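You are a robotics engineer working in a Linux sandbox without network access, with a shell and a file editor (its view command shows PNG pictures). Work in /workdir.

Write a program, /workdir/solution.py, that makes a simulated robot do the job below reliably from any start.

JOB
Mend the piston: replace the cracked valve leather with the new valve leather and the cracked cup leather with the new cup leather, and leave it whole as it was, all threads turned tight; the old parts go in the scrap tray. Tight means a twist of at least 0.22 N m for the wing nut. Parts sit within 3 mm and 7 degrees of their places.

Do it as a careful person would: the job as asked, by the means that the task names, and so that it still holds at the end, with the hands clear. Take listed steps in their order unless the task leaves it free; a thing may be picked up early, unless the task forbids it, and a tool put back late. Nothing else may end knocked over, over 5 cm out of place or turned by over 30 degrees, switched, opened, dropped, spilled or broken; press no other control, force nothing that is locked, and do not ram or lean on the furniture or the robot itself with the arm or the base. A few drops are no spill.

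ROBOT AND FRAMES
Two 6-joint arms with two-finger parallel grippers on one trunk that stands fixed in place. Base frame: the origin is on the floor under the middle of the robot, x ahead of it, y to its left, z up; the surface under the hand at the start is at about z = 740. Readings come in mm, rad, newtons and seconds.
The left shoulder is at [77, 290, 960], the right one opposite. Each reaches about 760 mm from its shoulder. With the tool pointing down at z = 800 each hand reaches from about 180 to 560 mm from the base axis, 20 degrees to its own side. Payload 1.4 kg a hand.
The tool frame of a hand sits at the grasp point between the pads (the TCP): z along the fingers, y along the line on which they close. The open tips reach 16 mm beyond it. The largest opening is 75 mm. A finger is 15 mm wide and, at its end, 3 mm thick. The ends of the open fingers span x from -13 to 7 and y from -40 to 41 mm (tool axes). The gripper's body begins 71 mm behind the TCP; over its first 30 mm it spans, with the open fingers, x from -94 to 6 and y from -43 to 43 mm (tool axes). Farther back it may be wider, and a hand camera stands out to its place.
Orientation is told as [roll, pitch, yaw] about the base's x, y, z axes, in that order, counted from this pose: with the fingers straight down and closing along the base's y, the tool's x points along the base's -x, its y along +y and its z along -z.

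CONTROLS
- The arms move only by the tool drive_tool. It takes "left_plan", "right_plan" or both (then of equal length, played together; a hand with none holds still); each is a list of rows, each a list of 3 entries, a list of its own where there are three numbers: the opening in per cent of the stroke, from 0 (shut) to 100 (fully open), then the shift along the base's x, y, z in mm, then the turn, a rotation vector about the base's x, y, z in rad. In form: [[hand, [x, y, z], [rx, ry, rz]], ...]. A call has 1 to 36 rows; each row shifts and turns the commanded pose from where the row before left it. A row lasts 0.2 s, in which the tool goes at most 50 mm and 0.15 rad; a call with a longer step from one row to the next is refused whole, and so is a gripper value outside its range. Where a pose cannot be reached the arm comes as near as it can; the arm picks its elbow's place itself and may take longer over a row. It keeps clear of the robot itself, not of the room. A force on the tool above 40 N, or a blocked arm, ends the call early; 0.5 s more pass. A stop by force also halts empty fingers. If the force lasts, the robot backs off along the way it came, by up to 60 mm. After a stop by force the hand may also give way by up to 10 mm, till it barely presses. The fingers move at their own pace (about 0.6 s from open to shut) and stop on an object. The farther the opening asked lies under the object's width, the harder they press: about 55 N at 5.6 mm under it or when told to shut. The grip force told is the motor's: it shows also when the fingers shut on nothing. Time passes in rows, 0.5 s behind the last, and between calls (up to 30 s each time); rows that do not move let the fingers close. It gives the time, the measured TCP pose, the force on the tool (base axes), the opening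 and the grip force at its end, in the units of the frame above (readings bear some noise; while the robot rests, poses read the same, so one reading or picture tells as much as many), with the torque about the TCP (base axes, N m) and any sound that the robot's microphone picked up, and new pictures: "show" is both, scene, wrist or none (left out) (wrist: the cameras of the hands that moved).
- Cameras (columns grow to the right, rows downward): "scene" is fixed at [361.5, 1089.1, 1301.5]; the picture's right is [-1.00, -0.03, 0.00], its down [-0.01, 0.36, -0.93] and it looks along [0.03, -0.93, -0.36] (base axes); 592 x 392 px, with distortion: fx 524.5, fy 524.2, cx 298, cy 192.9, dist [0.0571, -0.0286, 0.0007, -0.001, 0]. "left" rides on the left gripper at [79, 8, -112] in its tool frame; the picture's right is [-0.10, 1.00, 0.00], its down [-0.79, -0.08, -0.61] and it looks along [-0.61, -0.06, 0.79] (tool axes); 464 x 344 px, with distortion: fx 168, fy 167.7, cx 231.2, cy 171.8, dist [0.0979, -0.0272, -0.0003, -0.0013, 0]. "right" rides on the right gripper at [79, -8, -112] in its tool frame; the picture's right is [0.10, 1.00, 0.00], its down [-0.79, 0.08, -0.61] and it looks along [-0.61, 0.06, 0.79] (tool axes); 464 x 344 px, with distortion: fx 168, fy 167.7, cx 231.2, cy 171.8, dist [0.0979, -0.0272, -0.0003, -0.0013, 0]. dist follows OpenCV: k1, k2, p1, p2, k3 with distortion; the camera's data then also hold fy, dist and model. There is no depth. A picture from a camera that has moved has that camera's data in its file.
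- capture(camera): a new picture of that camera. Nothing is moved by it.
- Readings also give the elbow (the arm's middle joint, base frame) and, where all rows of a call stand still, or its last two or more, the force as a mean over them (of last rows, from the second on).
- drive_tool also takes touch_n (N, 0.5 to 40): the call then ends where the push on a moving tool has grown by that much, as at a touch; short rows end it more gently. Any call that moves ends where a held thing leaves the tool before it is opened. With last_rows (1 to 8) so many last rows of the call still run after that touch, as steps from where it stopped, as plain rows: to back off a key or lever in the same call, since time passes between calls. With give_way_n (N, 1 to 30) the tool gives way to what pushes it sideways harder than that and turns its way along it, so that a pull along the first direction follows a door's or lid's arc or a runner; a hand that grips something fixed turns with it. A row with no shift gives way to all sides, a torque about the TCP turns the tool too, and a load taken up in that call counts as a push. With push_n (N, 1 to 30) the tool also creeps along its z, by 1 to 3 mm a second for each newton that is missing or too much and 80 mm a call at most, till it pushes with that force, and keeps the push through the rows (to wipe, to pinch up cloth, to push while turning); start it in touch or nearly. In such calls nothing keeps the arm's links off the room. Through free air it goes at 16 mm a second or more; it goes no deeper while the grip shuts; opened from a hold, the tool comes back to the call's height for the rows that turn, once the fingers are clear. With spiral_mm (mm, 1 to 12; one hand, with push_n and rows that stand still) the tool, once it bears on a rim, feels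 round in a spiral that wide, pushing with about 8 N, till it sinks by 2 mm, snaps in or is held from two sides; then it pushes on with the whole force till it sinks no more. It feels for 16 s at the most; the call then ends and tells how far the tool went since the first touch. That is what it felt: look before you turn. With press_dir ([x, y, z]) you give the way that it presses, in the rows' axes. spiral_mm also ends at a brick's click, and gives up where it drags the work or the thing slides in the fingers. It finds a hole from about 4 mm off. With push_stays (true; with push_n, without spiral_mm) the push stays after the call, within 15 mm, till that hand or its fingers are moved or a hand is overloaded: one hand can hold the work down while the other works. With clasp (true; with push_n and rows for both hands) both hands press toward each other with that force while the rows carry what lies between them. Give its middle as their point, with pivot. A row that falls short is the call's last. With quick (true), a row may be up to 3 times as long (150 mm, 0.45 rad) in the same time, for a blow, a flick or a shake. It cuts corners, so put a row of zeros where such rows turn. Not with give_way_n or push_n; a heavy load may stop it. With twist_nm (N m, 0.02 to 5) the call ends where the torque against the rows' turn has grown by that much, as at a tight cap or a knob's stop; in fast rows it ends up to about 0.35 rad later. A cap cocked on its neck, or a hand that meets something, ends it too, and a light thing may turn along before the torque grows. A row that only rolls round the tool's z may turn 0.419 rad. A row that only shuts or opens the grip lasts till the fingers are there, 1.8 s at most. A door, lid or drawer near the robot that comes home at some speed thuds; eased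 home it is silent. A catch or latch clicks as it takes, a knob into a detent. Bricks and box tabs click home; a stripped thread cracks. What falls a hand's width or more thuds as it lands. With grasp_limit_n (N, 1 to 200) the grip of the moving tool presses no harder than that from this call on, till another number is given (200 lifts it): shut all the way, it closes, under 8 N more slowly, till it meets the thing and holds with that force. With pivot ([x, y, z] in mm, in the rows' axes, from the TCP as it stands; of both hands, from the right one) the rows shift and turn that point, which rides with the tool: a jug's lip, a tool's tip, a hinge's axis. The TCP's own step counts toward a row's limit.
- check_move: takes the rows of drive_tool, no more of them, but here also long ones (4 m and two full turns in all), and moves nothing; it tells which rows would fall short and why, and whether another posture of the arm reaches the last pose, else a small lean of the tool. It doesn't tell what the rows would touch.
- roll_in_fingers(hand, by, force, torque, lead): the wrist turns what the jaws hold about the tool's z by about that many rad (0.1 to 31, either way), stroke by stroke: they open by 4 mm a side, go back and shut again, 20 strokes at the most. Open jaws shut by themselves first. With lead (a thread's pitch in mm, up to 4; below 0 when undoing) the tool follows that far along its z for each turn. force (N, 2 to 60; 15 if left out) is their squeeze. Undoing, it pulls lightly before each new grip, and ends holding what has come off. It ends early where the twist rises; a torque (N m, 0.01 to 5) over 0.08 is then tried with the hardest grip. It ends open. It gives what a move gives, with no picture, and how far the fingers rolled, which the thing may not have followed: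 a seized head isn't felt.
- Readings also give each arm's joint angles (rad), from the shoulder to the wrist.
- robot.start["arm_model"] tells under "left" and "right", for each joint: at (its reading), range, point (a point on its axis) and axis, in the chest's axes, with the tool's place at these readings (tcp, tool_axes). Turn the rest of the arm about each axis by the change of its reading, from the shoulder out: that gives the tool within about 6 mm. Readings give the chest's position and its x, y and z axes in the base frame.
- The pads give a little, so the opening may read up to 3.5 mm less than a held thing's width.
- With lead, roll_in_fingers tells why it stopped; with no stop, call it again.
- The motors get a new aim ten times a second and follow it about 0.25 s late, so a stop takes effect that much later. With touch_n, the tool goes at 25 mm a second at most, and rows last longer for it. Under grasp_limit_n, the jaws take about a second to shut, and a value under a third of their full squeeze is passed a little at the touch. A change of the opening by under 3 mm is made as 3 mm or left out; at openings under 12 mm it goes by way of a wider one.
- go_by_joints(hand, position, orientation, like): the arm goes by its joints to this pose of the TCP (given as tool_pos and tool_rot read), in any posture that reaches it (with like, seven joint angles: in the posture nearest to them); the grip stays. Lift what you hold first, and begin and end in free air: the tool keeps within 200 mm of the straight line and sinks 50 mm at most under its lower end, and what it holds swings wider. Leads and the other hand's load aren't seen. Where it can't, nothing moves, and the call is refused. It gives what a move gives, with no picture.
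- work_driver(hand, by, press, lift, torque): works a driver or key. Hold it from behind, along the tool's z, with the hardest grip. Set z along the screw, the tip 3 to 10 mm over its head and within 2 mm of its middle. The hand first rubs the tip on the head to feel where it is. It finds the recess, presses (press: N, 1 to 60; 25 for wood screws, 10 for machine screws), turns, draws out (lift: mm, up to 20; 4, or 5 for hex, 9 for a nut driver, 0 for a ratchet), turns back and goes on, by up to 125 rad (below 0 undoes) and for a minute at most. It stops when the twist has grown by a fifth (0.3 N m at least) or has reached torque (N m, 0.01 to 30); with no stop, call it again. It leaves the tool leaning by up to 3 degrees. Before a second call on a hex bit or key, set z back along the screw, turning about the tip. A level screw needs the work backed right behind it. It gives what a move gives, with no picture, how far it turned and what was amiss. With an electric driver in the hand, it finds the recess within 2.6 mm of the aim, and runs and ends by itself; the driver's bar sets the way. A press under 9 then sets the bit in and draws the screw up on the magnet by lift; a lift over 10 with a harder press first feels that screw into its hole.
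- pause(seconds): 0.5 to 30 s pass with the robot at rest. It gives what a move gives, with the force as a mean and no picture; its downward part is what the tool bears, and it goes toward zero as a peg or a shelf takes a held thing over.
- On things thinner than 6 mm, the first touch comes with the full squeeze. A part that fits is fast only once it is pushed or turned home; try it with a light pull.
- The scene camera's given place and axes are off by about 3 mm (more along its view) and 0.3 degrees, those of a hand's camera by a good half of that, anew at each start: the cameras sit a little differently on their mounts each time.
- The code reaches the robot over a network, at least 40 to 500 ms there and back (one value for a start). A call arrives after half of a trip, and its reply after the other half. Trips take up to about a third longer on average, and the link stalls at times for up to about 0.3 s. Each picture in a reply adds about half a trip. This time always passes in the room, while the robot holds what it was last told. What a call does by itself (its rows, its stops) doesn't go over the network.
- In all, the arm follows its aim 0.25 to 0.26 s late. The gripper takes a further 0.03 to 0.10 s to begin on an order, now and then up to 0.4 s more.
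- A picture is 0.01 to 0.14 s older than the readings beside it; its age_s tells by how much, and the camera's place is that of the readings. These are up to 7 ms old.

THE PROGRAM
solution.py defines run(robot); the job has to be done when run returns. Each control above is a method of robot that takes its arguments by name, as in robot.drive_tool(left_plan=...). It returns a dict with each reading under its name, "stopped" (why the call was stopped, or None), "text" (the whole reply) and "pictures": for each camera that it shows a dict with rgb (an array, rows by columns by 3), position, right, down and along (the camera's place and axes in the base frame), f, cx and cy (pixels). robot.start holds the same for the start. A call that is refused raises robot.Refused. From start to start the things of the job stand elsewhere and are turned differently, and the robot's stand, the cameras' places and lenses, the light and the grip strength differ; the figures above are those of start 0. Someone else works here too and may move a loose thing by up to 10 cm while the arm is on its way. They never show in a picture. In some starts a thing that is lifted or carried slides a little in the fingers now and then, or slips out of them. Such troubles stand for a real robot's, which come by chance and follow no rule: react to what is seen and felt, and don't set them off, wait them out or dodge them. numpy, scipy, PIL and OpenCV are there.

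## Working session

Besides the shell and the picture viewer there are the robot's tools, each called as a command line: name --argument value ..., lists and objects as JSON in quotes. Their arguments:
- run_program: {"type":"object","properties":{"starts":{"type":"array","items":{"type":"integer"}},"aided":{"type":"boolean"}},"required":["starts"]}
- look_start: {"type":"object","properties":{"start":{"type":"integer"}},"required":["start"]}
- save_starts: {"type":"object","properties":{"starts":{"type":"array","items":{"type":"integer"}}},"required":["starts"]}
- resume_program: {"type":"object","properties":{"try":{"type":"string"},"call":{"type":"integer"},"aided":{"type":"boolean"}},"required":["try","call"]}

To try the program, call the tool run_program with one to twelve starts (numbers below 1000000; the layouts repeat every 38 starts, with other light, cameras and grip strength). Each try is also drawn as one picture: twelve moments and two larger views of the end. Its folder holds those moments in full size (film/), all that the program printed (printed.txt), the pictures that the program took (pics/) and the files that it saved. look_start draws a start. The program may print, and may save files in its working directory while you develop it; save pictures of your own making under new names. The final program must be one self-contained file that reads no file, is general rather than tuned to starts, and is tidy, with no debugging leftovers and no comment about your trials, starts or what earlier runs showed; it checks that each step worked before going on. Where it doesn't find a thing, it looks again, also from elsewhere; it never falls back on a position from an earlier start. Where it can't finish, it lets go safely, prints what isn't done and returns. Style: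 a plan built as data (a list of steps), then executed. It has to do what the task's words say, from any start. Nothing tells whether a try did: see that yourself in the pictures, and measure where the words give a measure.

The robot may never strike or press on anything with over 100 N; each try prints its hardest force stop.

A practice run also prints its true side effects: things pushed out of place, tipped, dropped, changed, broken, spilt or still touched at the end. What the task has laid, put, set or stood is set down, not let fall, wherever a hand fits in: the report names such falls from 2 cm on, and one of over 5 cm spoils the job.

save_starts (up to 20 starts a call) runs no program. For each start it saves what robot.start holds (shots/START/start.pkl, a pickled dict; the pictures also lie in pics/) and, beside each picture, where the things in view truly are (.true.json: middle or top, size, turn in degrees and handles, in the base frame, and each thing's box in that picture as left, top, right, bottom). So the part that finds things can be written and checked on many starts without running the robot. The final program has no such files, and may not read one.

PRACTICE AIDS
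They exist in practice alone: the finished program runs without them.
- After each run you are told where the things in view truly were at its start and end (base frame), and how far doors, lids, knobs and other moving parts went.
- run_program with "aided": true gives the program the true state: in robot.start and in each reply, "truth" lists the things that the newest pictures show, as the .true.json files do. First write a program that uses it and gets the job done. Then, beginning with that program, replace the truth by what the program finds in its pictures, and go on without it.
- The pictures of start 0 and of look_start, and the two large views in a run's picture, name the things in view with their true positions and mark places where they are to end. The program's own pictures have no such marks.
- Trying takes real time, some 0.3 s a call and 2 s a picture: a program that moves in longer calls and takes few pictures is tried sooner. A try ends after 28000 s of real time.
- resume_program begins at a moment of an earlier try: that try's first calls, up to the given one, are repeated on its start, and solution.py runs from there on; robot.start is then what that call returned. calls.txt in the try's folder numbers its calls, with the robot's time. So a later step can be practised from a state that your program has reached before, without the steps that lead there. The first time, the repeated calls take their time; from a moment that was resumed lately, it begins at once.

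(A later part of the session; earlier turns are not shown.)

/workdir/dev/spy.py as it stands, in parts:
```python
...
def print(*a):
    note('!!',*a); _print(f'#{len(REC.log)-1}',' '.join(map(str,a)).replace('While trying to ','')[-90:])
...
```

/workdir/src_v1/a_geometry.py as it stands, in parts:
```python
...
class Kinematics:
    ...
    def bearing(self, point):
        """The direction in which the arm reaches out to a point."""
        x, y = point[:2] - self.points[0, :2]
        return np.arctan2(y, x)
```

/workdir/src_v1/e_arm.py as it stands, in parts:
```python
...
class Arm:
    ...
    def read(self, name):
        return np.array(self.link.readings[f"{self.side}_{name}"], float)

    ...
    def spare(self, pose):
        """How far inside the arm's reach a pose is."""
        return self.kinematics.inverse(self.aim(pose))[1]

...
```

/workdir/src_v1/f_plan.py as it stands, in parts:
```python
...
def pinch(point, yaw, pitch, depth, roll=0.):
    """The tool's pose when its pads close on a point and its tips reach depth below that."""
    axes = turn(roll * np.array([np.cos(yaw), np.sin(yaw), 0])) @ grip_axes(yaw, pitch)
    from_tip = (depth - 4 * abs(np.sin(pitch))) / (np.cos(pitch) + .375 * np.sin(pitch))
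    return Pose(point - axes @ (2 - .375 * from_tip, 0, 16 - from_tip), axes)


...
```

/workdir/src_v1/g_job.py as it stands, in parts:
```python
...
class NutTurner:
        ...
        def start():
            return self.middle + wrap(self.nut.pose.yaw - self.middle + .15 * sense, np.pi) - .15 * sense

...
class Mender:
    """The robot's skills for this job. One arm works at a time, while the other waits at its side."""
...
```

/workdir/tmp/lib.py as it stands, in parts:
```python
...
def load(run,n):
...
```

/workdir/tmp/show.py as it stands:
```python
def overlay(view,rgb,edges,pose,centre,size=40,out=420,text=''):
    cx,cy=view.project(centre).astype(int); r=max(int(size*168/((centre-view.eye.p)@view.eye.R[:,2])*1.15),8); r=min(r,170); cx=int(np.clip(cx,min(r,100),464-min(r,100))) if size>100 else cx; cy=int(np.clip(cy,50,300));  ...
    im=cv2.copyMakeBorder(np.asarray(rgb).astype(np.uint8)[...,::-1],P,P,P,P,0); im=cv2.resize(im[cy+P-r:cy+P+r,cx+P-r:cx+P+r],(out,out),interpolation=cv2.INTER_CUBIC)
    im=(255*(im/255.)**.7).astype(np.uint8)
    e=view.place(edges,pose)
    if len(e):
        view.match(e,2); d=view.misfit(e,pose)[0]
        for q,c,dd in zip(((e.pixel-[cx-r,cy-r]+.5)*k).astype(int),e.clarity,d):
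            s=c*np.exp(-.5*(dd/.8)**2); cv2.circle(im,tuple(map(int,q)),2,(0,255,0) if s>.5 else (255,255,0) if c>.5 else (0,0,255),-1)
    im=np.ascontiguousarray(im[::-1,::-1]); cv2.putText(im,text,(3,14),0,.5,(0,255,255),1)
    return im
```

View /workdir/tmp/m.png

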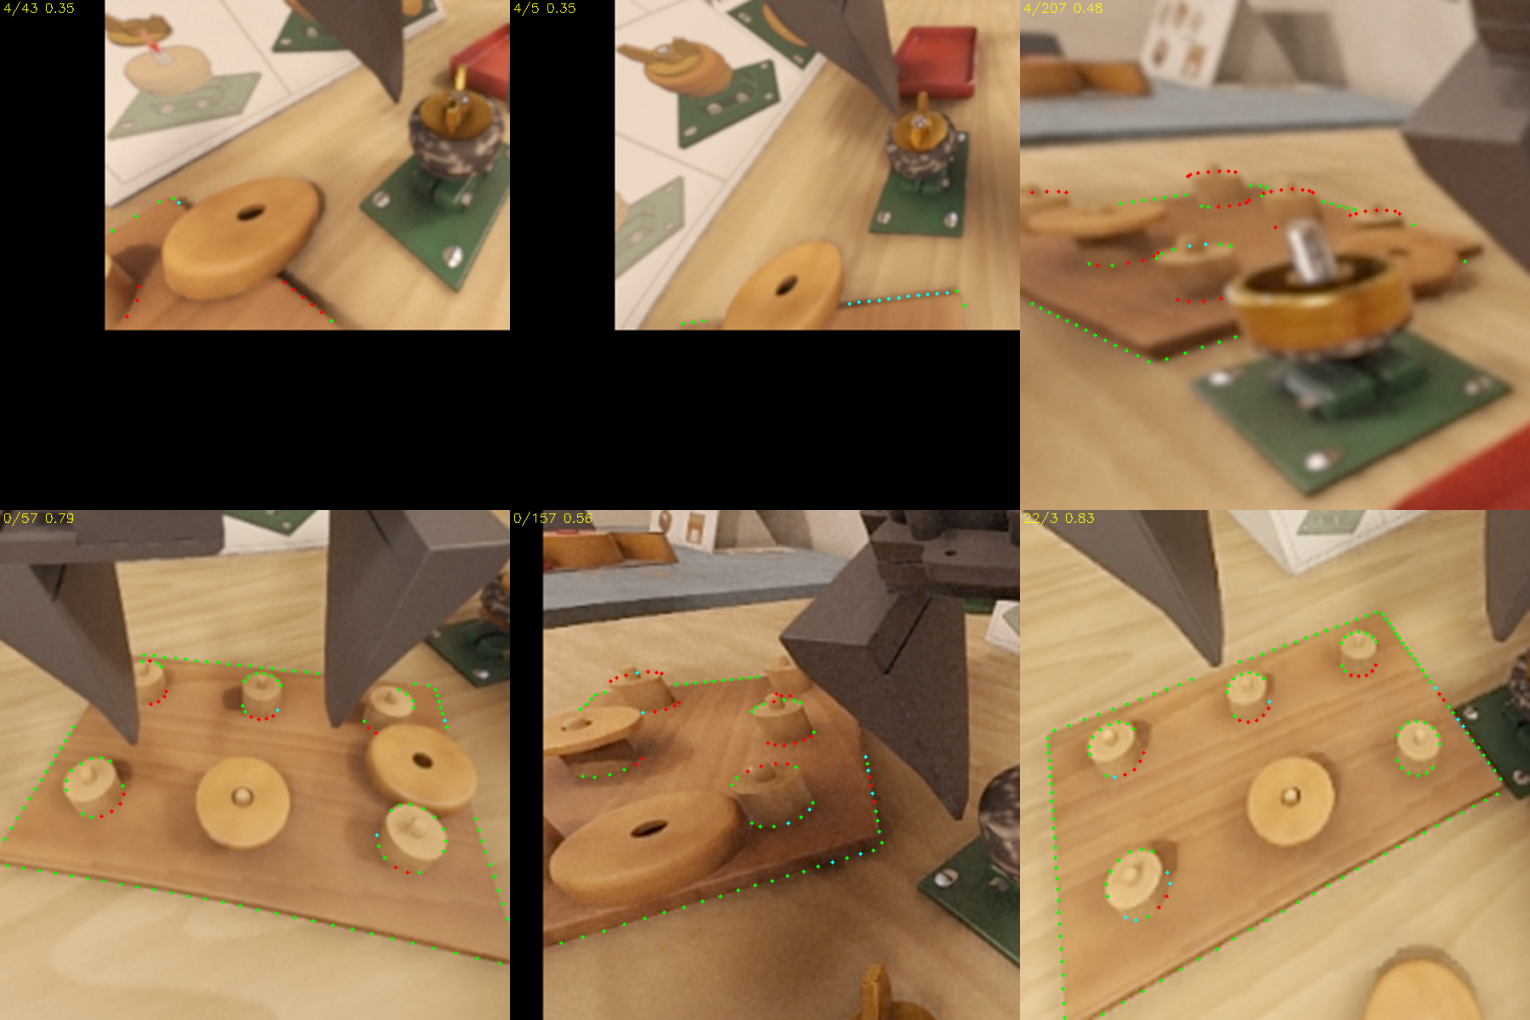

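```bash
cd /workdir && cat > tmp/t4.py <<'EOF'
exec(open('/workdir/tmp/lib.py').read())
class R: pass
for n,S,i in ((6,(485,-20),1),(8,(485,30),0),(4,(485,-70),1)):
    r=R(); r.start=pickle.load(open(f'shots/{n}/start.pkl','rb')); m=Mender(r); a=m.arms[i]; print(n,a.kinematics.points[0],r.start['chest position'])
    for lift in (0,25,50):
        for pitch in (.1,.2,.3,.4,.5):
            p=np.array([*S,740+56+12.5+lift]); b=a.kinematics.bearing(p)
            print(lift,pitch,np.array([a.spare(pinch(p,b+s,pitch,5)) for s in np.linspace(-2,2,11)]).round(0))
    if n==8: break
print(np.array([pickle.load(open(f'shots/{n}/start.pkl','rb'))['chest position'] for n in range(38)]).T)
EOF
python3 tmp/t4.py; grep -A12 'TAKE new cup' runs/014_start0/notes.txt | head -3; grep -B14 -A3 'does not go down' runs/014_start0/notes.txt | cut -c1-200; grep -B7 'cannot be taken' runs/014_start22/notes.txt | cut -c1-200
```

```text
6 [  60.2 -299.9  919.1] [0.2, 0.1, 960.0]
0 0.1 [21. 17. 10.  4. -0. -2. -0.  4. 10. 17. 21.]
0 0.2 [13. 16. 19. 21. 22. 23. 22. 21. 19. 16. 13.]
0 0.3 [-7. 15. 27. 38. 46. 48. 46. 38. 27. 15. -7.]
0 0.4 [-37.  12.  35.  56.  69.  74.  69.  56.  35.  12. -37.]
0 0.5 [-48.   9.  43.  73.  92.  99.  92.  73.  43.   9. -48.]
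25 0.1 [18. 11.  4. -2. -6. -7. -6. -2.  4. 11. 18.]
25 0.2 [ 8. 10. 13. 15. 16. 17. 16. 15. 13. 10.  8.]
25 0.3 [-36.   9.  21.  32.  39.  42.  39.  32.  21.   9. -36.]
25 0.4 [-46.   6.  29.  49.  63.  67.  63.  49.  29.   6. -46.]
25 0.5 [-57.   2.  37.  66.  86.  93.  86.  66.  37.   2. -57.]
50 0.1 [ 11.   4. -11.  -9. -13. -14. -13.  -9. -11.   4.  11.]
50 0.2 [-26.   1.   6.   8.   9.  10.   9.   8.   6.   1. -26.]
50 0.3 [-46.  -8.  14.  25.  32.  35.  32.  25.  14.  -7. -46.]
50 0.4 [-55. -27.  22.  42.  55.  60.  55.  42.  22. -27. -55.]
50 0.5 [-66. -31.  30.  59.  79.  85.  79.  59.  30. -31. -66.]
8 [ 60.  299.9 919.1] [-0.0, -0.1, 960.0]
0 0.1 [21. 22. 15.  9.  5.  3.  5.  9. 15. 22. 21.]
0 0.2 [13. 21. 24. 26. 27. 28. 27. 26. 24. 21. 13.]
0 0.3 [ 5. 20. 32. 43. 51. 53. 51. 43. 32. 20.  5.]
0 0.4 [-37.  17.  40.  61.  74.  79.  74.  61.  40.  17. -37.]
0 0.5 [-48.  14.  48.  78.  97. 104.  97.  78.  48.  14. -48.]
25 0.1 [21. 16.  9.  3. -1. -2. -1.  3.  9. 16. 21.]
25 0.2 [13. 15. 18. 20. 21. 22. 21. 20. 18. 15. 13.]
25 0.3 [-20.  14.  26.  37.  44.  47.  44.  37.  26.  14. -20.]
25 0.4 [-47.  11.  34.  54.  68.  72.  68.  54.  34.  11. -47.]
25 0.5 [-58.   8.  42.  71.  91.  98.  91.  71.  42.   8. -58.]
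50 0.1 [16.  9.  2. -4. -8. -9. -8. -4.  2.  9. 16.]
50 0.2 [-7.  8. 11. 13. 14. 15. 14. 13. 11.  8. -7.]
50 0.3 [-46.   7.  19.  30.  37.  39.  37.  30.  19.   7. -46.]
50 0.4 [-56.  -1.  27.  47.  60.  65.  60.  47.  27.  -1. -56.]
50 0.5 [-66. -15.  35.  64.  83.  90.  83.  64.  35. -16. -66.]
[[  0.1  -0.1  -0.1   0.1  -0.1  -0.1   0.2  -0.   -0.    0.2   0.    0.    0.2  -0.    0.1   0.1   0.2   0.   -0.1  -0.2   0.1  -0.1  -0.2  -0.1  -0.1   0.1   0.1   0.2  -0.    0.1   0.    0.1
    0.   -0.   -0.   -0.   -0.1   0.1]
 [ -0.2   0.   -0.1  -0.1   0.1   0.1   0.1   0.1  -0.1   0.    0.1  -0.   -0.   -0.   -0.   -0.   -0.1  -0.    0.1   0.1   0.1  -0.   -0.1   0.1  -0.1  -0.1  -0.1   0.1   0.    0.1   0.    0.1
    0.    0.1   0.1  -0.   -0.1   0.2]
 [960.  960.1 960.1 959.9 959.9 959.9 960.  960.  960.  960.1 960.  959.9 959.9 960.  959.8 960.1 960.  959.9 959.9 960.1 960.1 960.  959.7 960.  959.9 960.  960.  960.1 959.9 960.  960.  959.9
  960.1 959.9 960.  960.  960.1 960.1]]
 TAKE new cup leather left yaw 5.76 pitch 0.45 slack 18 cost 1.7 [350.17 121.68 769.03] ([347.0, 124.0, 757.0], 123.0, 0, [750.0, 764.0])
   #347 t965.5 r 31r g75 d[-138.2 -399.4  133.6] rz-0.91  -> [297.3, -413.6, 962.4] F [-1.5, 2.3, -1.0] Tz -0.01 w 74.9 0.1  [('stops so far', '1, the hardest at 42 N')]
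   #348 t971.4 l 26r g75 d[  62.3 -283.  -168.1] rz-0.93  -> [344.3, 134.9, 792.8] F [0.2, 0.1, 0.4] Tz 0.03 w 74.9 0.0  [('stops so far', '1, the hardest at 42 N')]
 PUT rod_spots [ 2.84 -0.2  19.79] [-0.44  0.   -0.9 ]
   #358 t993.4 l 14r g0 d[  87.1 -143.7   36. ] rz0.14  -> [433.9, -9.8, 840.2] F [-1.6, 1.2, -0.9] Tz -0.04 w 52.6 12.1  [('stops so far', '1, the hardest at 42 N')]
   #359 capture left
  G359 l ncup* 0.51(-0,-0,-0) st 0.95 tr 0.82 oval 0.70(-2,-3,0)T5/0
   #360 t994.5 l 1r g0 d[1.2 0.4 1.8] rz-0.07  -> [434.9, -10.6, 840.6] F [3.4, -2.1, 0.8] Tz 0.02 w 52.6 12.2  [('stops so far', '1, the hardest at 42 N')]
   #361 t997.7 l 13r g0 d[ -0.2   0.3 -18.5] rz0.00  -> [434.5, -10.6, 822.7] F [-0.9, 0.2, -0.2] Tz -0.02 w 52.6 12.0  [('stops so far', '1, the hardest at 42 N')]
   #362 capture left
  G362 l ncup* 0.41(1,-1,1)T8/1 st 0.93 tr 0.81 oval 0.66(-2,-4,-1)T6/0
   #363 t1001.2 l 13r g0 d[0.8 0.3 0.5] rz-0.00  -> [436.0, -10.5, 825.3] F [-0.5, 0.9, 0.1] Tz 0.04 w 52.6 12.0  [('stops so far', '1, the hardest at 42 N')]
   #364 t1004.2 l 12r g0 d[-1.   0.7 -1.5] rz0.00  -> [433.9, -8.4, 821.1] F [0.4, -0.1, 0.4] Tz 0.0 w 52.6 12.7  [('stops so far', '1, the hardest at 42 N')]
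   #365 t1007.3 l 12r g0 d[ 0.6 -0.8  1.5] rz-0.00  -> [435.0, -9.5, 821.2] F [2.0, -1.1, 0.0] Tz 0.0 w 52.6 11.6  [('stops so far', '1, the hardest at 42 N')]
   #366 t1010.3 l 12r g0 d[-0.2 -0.   1.4] rz-0.00  -> [434.1, -9.6, 825.2] F [-0.7, 0.4, -0.4] Tz 0.0 w 52.6 12.4  [('stops so far', '1, the hardest at 42 N')]
   #367 t1015.0 l 20r g0 d[  0.3   0.1 -15.4] rz0.00  -> [434.9, -10.6, 811.7] F [-0.9, 0.9, -0.5] Tz -0.02 w 52.6 12.2  [('stops so far', '1, the hardest at 42 N')]
   #368 t1017.6 l 10r g0 d[ -0.2   0.1 -15.5] rz-0.00  -> [436.2, -10.2, 806.5] F [1.1, -2.2, 3.5] Tz 0.06 w 52.6 12.2  [('stops so far', '1, the hardest at 42 N')]
!! While trying to put the new cup leather on the rod: the new cup leather does not go down to its place.
   #369 t1022.2 l 20r g0 d[ 2.5 -0.8 48.8] rz0.00  -> [436.0, -9.4, 840.9] F [-0.7, -0.8, -1.2] Tz 0.02 w 56.2 18.1  [('stops so far', '1, the hardest at 42 N')]
 PUT table_spots [ 0.53  0.03 19.13] [-0.3  -0.02 -0.95]
   #370 t1026.2 l 15r g0 d[-132.7   68.8  -73.4] rz-0.26  -> [305.0, 59.7, 774.9] F [0.2, -0.9, 0.9] Tz 0.05 w 56.2 17.9  [('stops so far', '1, the hardest at 42 N')]
  G248 r st 0.93 tr 0.86 bd 0.43 ocup 0.83(-0,0,0) oval 0.76(-1,-0,0) oval@rod 0.04
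STEP put the new valve leather on the rod t 634.6 # 248
 TAKE new valve leather left yaw 5.50 pitch 0.45 slack 18 cost 1.1 [338.1  112.93 785.02] ([451.0, 158.0, 772.0], -91.0, 0, [770.0, 774.0])
   #249 t640.8 r 19r g75 d[-149.  -175.8  163.7] rz-0.64  -> [292.6, -411.6, 956.1] F [2.7, 0.9, 1.6] Tz -0.07 w 75.0 0.1  
   #250 t646.4 l 25r g66 d[  47.8 -298.7 -151.2] rz-1.18  -> [333.2, 120.5, 811.8] F [1.7, -0.4, 1.6] Tz -0.06 w 66.0 0.1  
   #251 capture left
  G251 l st 0.64 tr 0.89 bd 0.51 ncup 0.85(3,-0,-2) nval 0.64(1,-0,0) nval@rod 0.21
!! While trying to put the new valve leather on the rod: the new valve leather cannot be taken as planned.
```

```bash
cd /workdir && for s in 0 22; do grep -B22 'STEP see that' runs/014_start$s/notes.txt | cut -c1-210; done
```

```text
 CLASP 16.4 54.5 ([435.0, -20.0, 809.0], 128.0, 0, [797.0, 821.0])
   #504 t1312.3 r 25r g0 d[-2.7  3.9 -1. ] rz-3.14 {'twist_nm': 0.3} -> [430.6, -13.1, 819.8] F [-5.6, -3.0, -0.1] Tz 0.06 w 16.4 55.2  [('stops so far', '1, the hardest at 42 N')]
   #505 t1313.5 r 1r g62 d[0. 0. 0.] rz0.00 {'grasp_limit_n': 200} -> [431.7, -14.5, 820.6] F [-1.2, -1.3, 0.0] Tz 0.0 w 62.0 0.1  [('stops so far', '1, the hardest at 42 N')]
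   #506 t1316.3 r 11r g62 d[ 3.4 -3.5  1.1] rz3.14 {'quick': True} -> [434.0, -16.3, 821.3] F [-5.2, -3.8, 0.2] Tz -0.01 w 62.0 0.0  [('stops so far', '1, the hardest at 42 N')]
   #507 capture right
  L507 r st 0.87 bd 0.69(5,2)
  nut on rod 0.73 level 56.0 seen 55.9 yaw -54 ([435.0, -20.0, 808.0], -52.0, 0, [796.0, 820.0])
   #508 t1319.5 r 12r g62 d[-0.5  0.4  0.4] rz0.01  -> [435.7, -17.2, 822.5] F [0.5, 0.2, 0.8] Tz 0.02 w 62.0 0.0  [('stops so far', '1, the hardest at 42 N')]
   #509 t1320.8 r 1r g0 d[0. 0. 0.] rz0.00 {'grasp_limit_n': 200.0} -> [434.6, -17.4, 820.7] F [0.2, 1.5, 0.5] Tz -0.03 w 16.4 55.2  [('stops so far', '1, the hardest at 42 N')]
 CLASP 16.4 55.2 ([435.0, -20.0, 808.0], -52.0, 0, [796.0, 820.0])
   #510 t1323.0 r 25r g0 d[-4.   3.8 -2.1] rz-3.14 {'twist_nm': 0.3} -> [432.3, -17.8, 820.7] F [-0.3, -0.7, -0.6] Tz 0.02 w 16.4 54.6 stopped in row 7 (right hand): the torque grew by the amount asked; the com
   #511 t1323.8 r 1r g0 d[0.3 0.1 0.7] rz-0.03  -> [432.5, -17.9, 821.0] F [2.7, 1.1, 1.2] Tz 0.08 w 16.4 55.4  [('stops so far', '1, the hardest at 42 N')]
   #512 t1324.6 r 1r g0 d[-0.1  0.   0. ] rz-0.02  -> [433.3, -19.1, 821.3] F [7.1, 2.9, 0.6] Tz 0.39 w 16.4 55.1  [('stops so far', '1, the hardest at 42 N')]
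   #513 t1325.5 r 1r g0 d[-0.1  0.   0. ] rz-0.02  -> [431.9, -17.7, 820.9] F [1.9, 1.0, -1.9] Tz 0.31 w 16.4 54.9  [('stops so far', '1, the hardest at 42 N')]
   #514 t1326.3 r 1r g0 d[-0.  0. -0.] rz-0.02  -> [432.3, -17.9, 820.8] F [2.4, 0.6, 1.0] Tz 0.35 w 16.4 55.3  [('stops so far', '1, the hardest at 42 N')]
   #515 t1327.1 r 1r g0 d[-0.  0. -0.] rz-0.02  -> [432.7, -18.5, 820.8] F [2.0, 0.5, 0.1] Tz 0.41 w 16.4 55.3  [('stops so far', '1, the hardest at 42 N')]
   #516 t1327.9 r 1r g0 d[-0.1  0.   0. ] rz-0.02  -> [432.7, -18.8, 820.6] F [-0.7, -1.1, 0.2] Tz 0.42 w 16.4 55.2  [('stops so far', '1, the hardest at 42 N')]
   #517 t1328.9 r 1r g62 d[0. 0. 0.] rz0.00 {'grasp_limit_n': 200} -> [432.2, -18.1, 821.0] F [4.5, 2.2, -0.9] Tz 0.04 w 62.0 0.0  [('stops so far', '1, the hardest at 42 N')]
   #518 t1332.5 r 14r g62 d[-0.  -0.5 32.8] rz0.01  -> [431.1, -16.9, 854.0] F [6.9, 3.8, 0.3] Tz 0.0 w 62.0 0.0  [('stops so far', '1, the hardest at 42 N')]
   #519 capture right
  L519 r st 0.91 bd 0.64(5,2)
  nut on rod 0.68 level 56.0 seen 55.9 yaw 85 ([435.0, -20.0, 808.0], -94.0, 0, [796.0, 820.0])
STEP see that the cracked leathers lie in the tray t 1332.5 # 519
   #426 t1030.6 r 1r g0 d[0. 0. 0.] rz0.00 {'grasp_limit_n': 200.0} -> [434.8, -24.0, 819.7] F [-2.2, -1.8, 0.4] Tz 0.02 w 16.4 53.0  
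 CLASP 16.4 53.0 ([435.0, -20.0, 809.0], 127.0, 0, [797.0, 821.0])
   #427 t1036.2 r 25r g0 d[-2.1  4.1 -1.3] rz-3.14 {'twist_nm': 0.3} -> [431.0, -19.1, 818.6] F [-1.4, -0.3, -0.1] Tz 0.05 w 16.4 53.5  
   #428 t1037.3 r 1r g62 d[0. 0. 0.] rz0.00 {'grasp_limit_n': 200} -> [431.4, -18.8, 818.2] F [0.9, 1.8, 0.3] Tz -0.02 w 62.3 0.2  
   #429 t1040.1 r 11r g62 d[ 2.2 -3.2  1.2] rz3.14 {'quick': True} -> [432.9, -21.5, 820.1] F [-0.8, -0.5, 0.3] Tz -0.08 w 62.3 0.0  
   #430 capture right
  L430 r st 0.82 bd 0.62
  nut on rod 0.70 level 56.0 seen 56.4 yaw -54 ([435.0, -20.0, 808.0], -53.0, 0, [796.0, 820.0])
   #431 t1043.3 r 12r g62 d[-0.6  0.7 -0.2] rz0.01  -> [433.7, -21.9, 819.0] F [-1.0, -1.3, -1.0] Tz 0.03 w 62.3 0.2  
   #432 t1044.5 r 1r g0 d[0. 0. 0.] rz0.00 {'grasp_limit_n': 200.0} -> [433.8, -21.9, 819.0] F [1.9, 1.0, 0.2] Tz 0.05 w 16.4 53.5  
 CLASP 16.4 53.5 ([435.0, -20.0, 808.0], -53.0, 0, [796.0, 820.0])
   #433 t1046.7 r 25r g0 d[-2.1  3.4 -1.4] rz-3.15 {'twist_nm': 0.3} -> [433.2, -21.7, 818.5] F [-0.2, -0.2, 0.2] Tz -0.04 w 16.4 53.5 stopped in row 7 (right hand): the torque grew by the amount asked; the com
   #434 t1047.5 r 1r g0 d[-0.4 -1.8  0.3] rz-0.02  -> [433.2, -21.9, 818.3] F [-0.6, -0.2, -0.9] Tz 0.15 w 16.4 52.8  
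   #435 t1048.3 r 1r g0 d[-0.  0. -0.] rz-0.02  -> [433.6, -22.4, 818.4] F [1.2, -0.6, -0.5] Tz 0.26 w 16.4 52.9  
   #436 t1049.1 r 1r g0 d[-0.  0. -0.] rz-0.02  -> [434.0, -22.6, 818.3] F [0.3, 0.4, 0.1] Tz 0.29 w 16.4 53.0  
   #437 t1049.8 r 1r g0 d[-0.  0. -0.] rz-0.02  -> [433.8, -22.2, 818.4] F [2.0, 0.2, 1.5] Tz 0.3 w 16.4 53.5  
   #438 t1050.6 r 1r g0 d[-0.  0. -0.] rz-0.02  -> [433.2, -21.4, 818.9] F [7.4, 3.3, 0.1] Tz 0.56 w 16.4 52.7  
   #439 t1051.6 r 1r g62 d[0. 0. 0.] rz0.00 {'grasp_limit_n': 200} -> [433.0, -23.1, 818.3] F [1.2, -0.7, 0.2] Tz 0.03 w 62.3 0.1  
   #440 t1055.3 r 14r g62 d[ 0.2  0.3 32.9] rz0.01  -> [434.1, -24.1, 851.2] F [3.8, 3.1, -0.8] Tz -0.05 w 62.3 0.0  
   #441 capture right
  L441 r st 0.90 bd 0.54
  nut on rod 0.73 level 56.0 seen 56.1 yaw 84 ([435.0, -20.0, 808.0], -96.0, 0, [796.0, 820.0])
STEP see that the cracked leathers lie in the tray t 1055.3 # 441
```

```bash
cd /workdir && for s in 0 22; do grep -B19 'STEP put the wing nut back' runs/014_start$s/notes.txt | sed "s/\[('stops so far.*//" | cut -c1-170; done; python3 - <<'EOF'
import pickle,numpy as np
from scipy.spatial.transform import Rotation as Ro
np.set_printoptions(precision=2,suppress=True,linewidth=200)
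for s,rng in ((0,range(510,518)),(22,range(433,440))):
    L=pickle.load(open(f'/workdir/runs/014_start{s}/log.pkl','rb'))
    def T(o):
        z=(Ro.from_euler('xyz',o['right_tool_rot']).as_matrix()@np.diag([-1,1,-1]))[:,2]; return o['right_wrist_torque'][2],-z@o['right_wrist_torque']
    print(np.array([T(L[i][2]) for i in rng]).T, np.degrees([L[i][2]['right_tool_rot'][2] for i in rng]))
    F=np.array([T(o) for n,k,o in L if n=='drive_tool' and 'right_plan' in k and o['right_grip_width']>60]); print('free',F.std(0),abs(F).max(0))
    F=np.array([T(o) for n,k,o in L if 'twist_nm' in k]); print('run',F.T)
EOF
```

```text
   #389 t1071.3 r 12r g0 d[135.9 -69.9  74.9] rz0.15  -> [432.8, -17.0, 851.8] F [-0.8, -0.1, -0.8] Tz -0.02 w 52.6 10.5  
   #390 capture right
  G390 r ncup* 0.75(1,1,-1) st 0.92 bd 0.64 nut 0.71(-0,2,-0)
   #391 t1072.5 r 1r g0 d[ 0.5 -1.5 -0.8] rz0.11  -> [432.9, -16.5, 852.2] F [-6.2, -3.9, -0.7] Tz -0.06 w 52.6 10.7  
   #392 t1075.7 r 13r g0 d[  0.1   0.1 -18.7] rz0.00  -> [432.9, -16.9, 831.4] F [-0.3, 0.2, 0.2] Tz 0.0 w 52.6 10.7  
   #393 capture right
  G393 r ncup* 0.72(1,1,-2) st 0.93 bd 0.66(5,2) nut 0.65(-0,2,-0)
   #394 t1079.1 r 12r g0 d[-1.   1.2 -0.4] rz-0.10  -> [430.8, -16.3, 829.9] F [-1.3, -1.1, -0.8] Tz -0.02 w 52.6 10.8  
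   #395 t1082.1 r 12r g0 d[1.2 0.  0.8] rz0.00  -> [432.7, -16.0, 832.8] F [-1.1, -2.2, -0.5] Tz 0.0 w 52.6 10.8  
   #396 t1085.1 r 12r g0 d[-0.2 -0.1 -1.2] rz-0.00  -> [431.5, -16.2, 829.7] F [-5.0, -2.5, -0.8] Tz 0.0 w 52.6 10.9  
   #397 t1088.1 r 12r g0 d[ 0.7 -0.   0.9] rz0.00  -> [433.5, -15.7, 831.0] F [0.5, 1.0, -0.1] Tz 0.02 w 52.6 10.5  
   #398 t1092.5 r 19r g0 d[ -0.3  -0.2 -14. ] rz0.00  -> [433.2, -16.1, 818.5] F [-1.9, -1.6, -0.3] Tz -0.02 w 52.6 10.2  
   #399 t1095.1 r 10r g0 d[  0.2  -0.  -15.6] rz-0.00  -> [433.6, -15.9, 802.3] F [1.2, 0.7, 0.6] Tz -0.01 w 55.8 17.8  
 LETGO lag 0.9 ([436.0, -20.0, 789.0], 124.0, 1, [781.0, 797.0])
   #400 t1096.2 r 1r g68 d[0. 0. 0.] rz0.00 {'grasp_limit_n': 200} -> [433.5, -15.8, 802.4] F [-0.1, 0.2, -0.7] Tz -0.01 w 67.9 0.0  
   #401 t1099.4 r 13r g68 d[ 1.   0.4 28.4] rz0.00  -> [433.7, -16.5, 828.2] F [-3.7, -2.0, -0.9] Tz -0.01 w 67.9 0.0  
   #402 t1100.2 r 1r g75 d[0. 0. 0.] rz0.00 {'grasp_limit_n': 200} -> [433.8, -16.1, 828.4] F [0.8, -0.4, 0.6] Tz -0.05 w 74.9 0.1  
   #403 capture right
  G403 r st 0.92 bd 0.61(5,2) nut 0.65(-0,2,-0) ncup 0.41(-1,0,-1) ncup@rod 0.61
STEP put the wing nut back t 1100.2 # 403
   #312 t791.6 l 16r g0 d[  96.1 -164.6   72.8] rz0.15  -> [431.5, -16.8, 850.5] F [-1.4, 1.6, -0.4] Tz -0.05 w 53.0 10.2  
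   #313 capture left
  G313 l ncup* 0.60(-0,-0,0) st 0.94 tr 0.86 bd 0.39 ocup 0.70(-1,-0,0) oval 0.79(-2,-1,-0)
   #314 t792.7 l 1r g0 d[3.7 1.1 0.5] rz-0.03  -> [434.2, -17.8, 850.4] F [-1.8, 1.4, 0.0] Tz -0.02 w 53.0 10.3  
   #315 t795.9 l 13r g0 d[ -0.2   0.2 -18.5] rz-0.00  -> [434.8, -16.5, 829.7] F [-0.5, 0.1, -0.2] Tz -0.03 w 53.0 10.4  
   #316 capture left
  G316 l ncup* 0.59(-0,0,-0) st 0.92 tr 0.83 bd 0.33 ocup 0.67(-1,-1,0)
   #317 t799.2 l 12r g0 d[ 1.2  1.  -0.5] rz0.13  -> [436.7, -14.9, 828.9] F [-0.2, -0.4, -0.9] Tz -0.02 w 53.0 9.8  
   #318 t802.2 l 12r g0 d[-0.7 -0.  -0. ] rz-0.00  -> [436.0, -15.3, 830.0] F [0.1, -1.4, 0.1] Tz -0.01 w 53.0 10.0  
   #319 t805.1 l 12r g0 d[-0.3  0.1 -0.4] rz-0.00  -> [435.3, -14.6, 827.7] F [-1.4, 0.2, -0.6] Tz 0.02 w 53.0 10.4  
   #320 t808.1 l 12r g0 d[-0.  -0.1  0.5] rz0.00  -> [435.6, -14.7, 829.1] F [-0.8, 1.1, -0.7] Tz -0.01 w 53.0 10.6  
   #321 t812.5 l 19r g0 d[ -0.3  -0.  -14. ] rz-0.00  -> [434.7, -15.3, 815.2] F [0.6, -0.3, -0.5] Tz -0.01 w 53.0 9.8  
   #322 t815.1 l 10r g0 d[ -0.2   0.1 -15.5] rz-0.00  -> [435.3, -14.5, 800.7] F [-4.2, 5.5, 0.4] Tz 0.02 w 56.1 17.4  
 LETGO lag 1.1 ([435.0, -19.0, 789.0], 94.0, 0, [782.0, 796.0])
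   #323 t816.1 l 1r g68 d[0. 0. 0.] rz0.00 {'grasp_limit_n': 200} -> [435.0, -15.0, 801.0] F [-0.5, -0.4, -0.3] Tz 0.0 w 68.2 0.0  
   #324 t819.1 l 12r g68 d[ 0.4 -0.3 25.1] rz0.00  -> [436.5, -14.8, 822.9] F [3.7, -2.5, -1.1] Tz 0.06 w 68.2 0.1  
   #325 t820.0 l 1r g75 d[0. 0. 0.] rz0.00 {'grasp_limit_n': 200} -> [435.3, -13.9, 822.5] F [-0.4, 0.3, -0.6] Tz 0.03 w 75.0 0.1  
   #326 capture left
  G326 l st 0.91 tr 0.84 bd 0.34 ocup 0.70(-1,-1,0) ncup 0.14(0,-1,-1) ncup@rod 0.67
STEP put the wing nut back t 820.0 # 326
[[ 0.02  0.08  0.39  0.31  0.35  0.41  0.42  0.04]
 [-0.01  0.02  0.35  0.33  0.33  0.38  0.33  0.05]] [85.03 84.68 84.17 83.42 82.22 81.02 79.7  77.23]
free [0.04 0.04] [0.13 0.15]
run [[ 0.05  0.07  0.06  0.08  0.09  0.12  0.09  0.1   0.07  0.07  0.04  0.06  0.02]
 [ 0.06  0.01  0.02  0.07  0.14  0.16  0.15  0.03  0.04  0.    0.1   0.02 -0.01]]
[[-0.04  0.15  0.26  0.29  0.3   0.56  0.03]
 [-0.08  0.12  0.21  0.3   0.27  0.47  0.02]] [83.48 83.31 83.08 81.88 80.16 79.18 76.72]
free [0.04 0.03] [0.1 0.1]
run [[ 0.05  0.04  0.07  0.09  0.08  0.09  0.07  0.08  0.1   0.06  0.09  0.05 -0.04]
 [ 0.04  0.02 -0.01  0.02  0.04  0.09  0.    0.13  0.02  0.09  0.14  0.09 -0.08]]
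```

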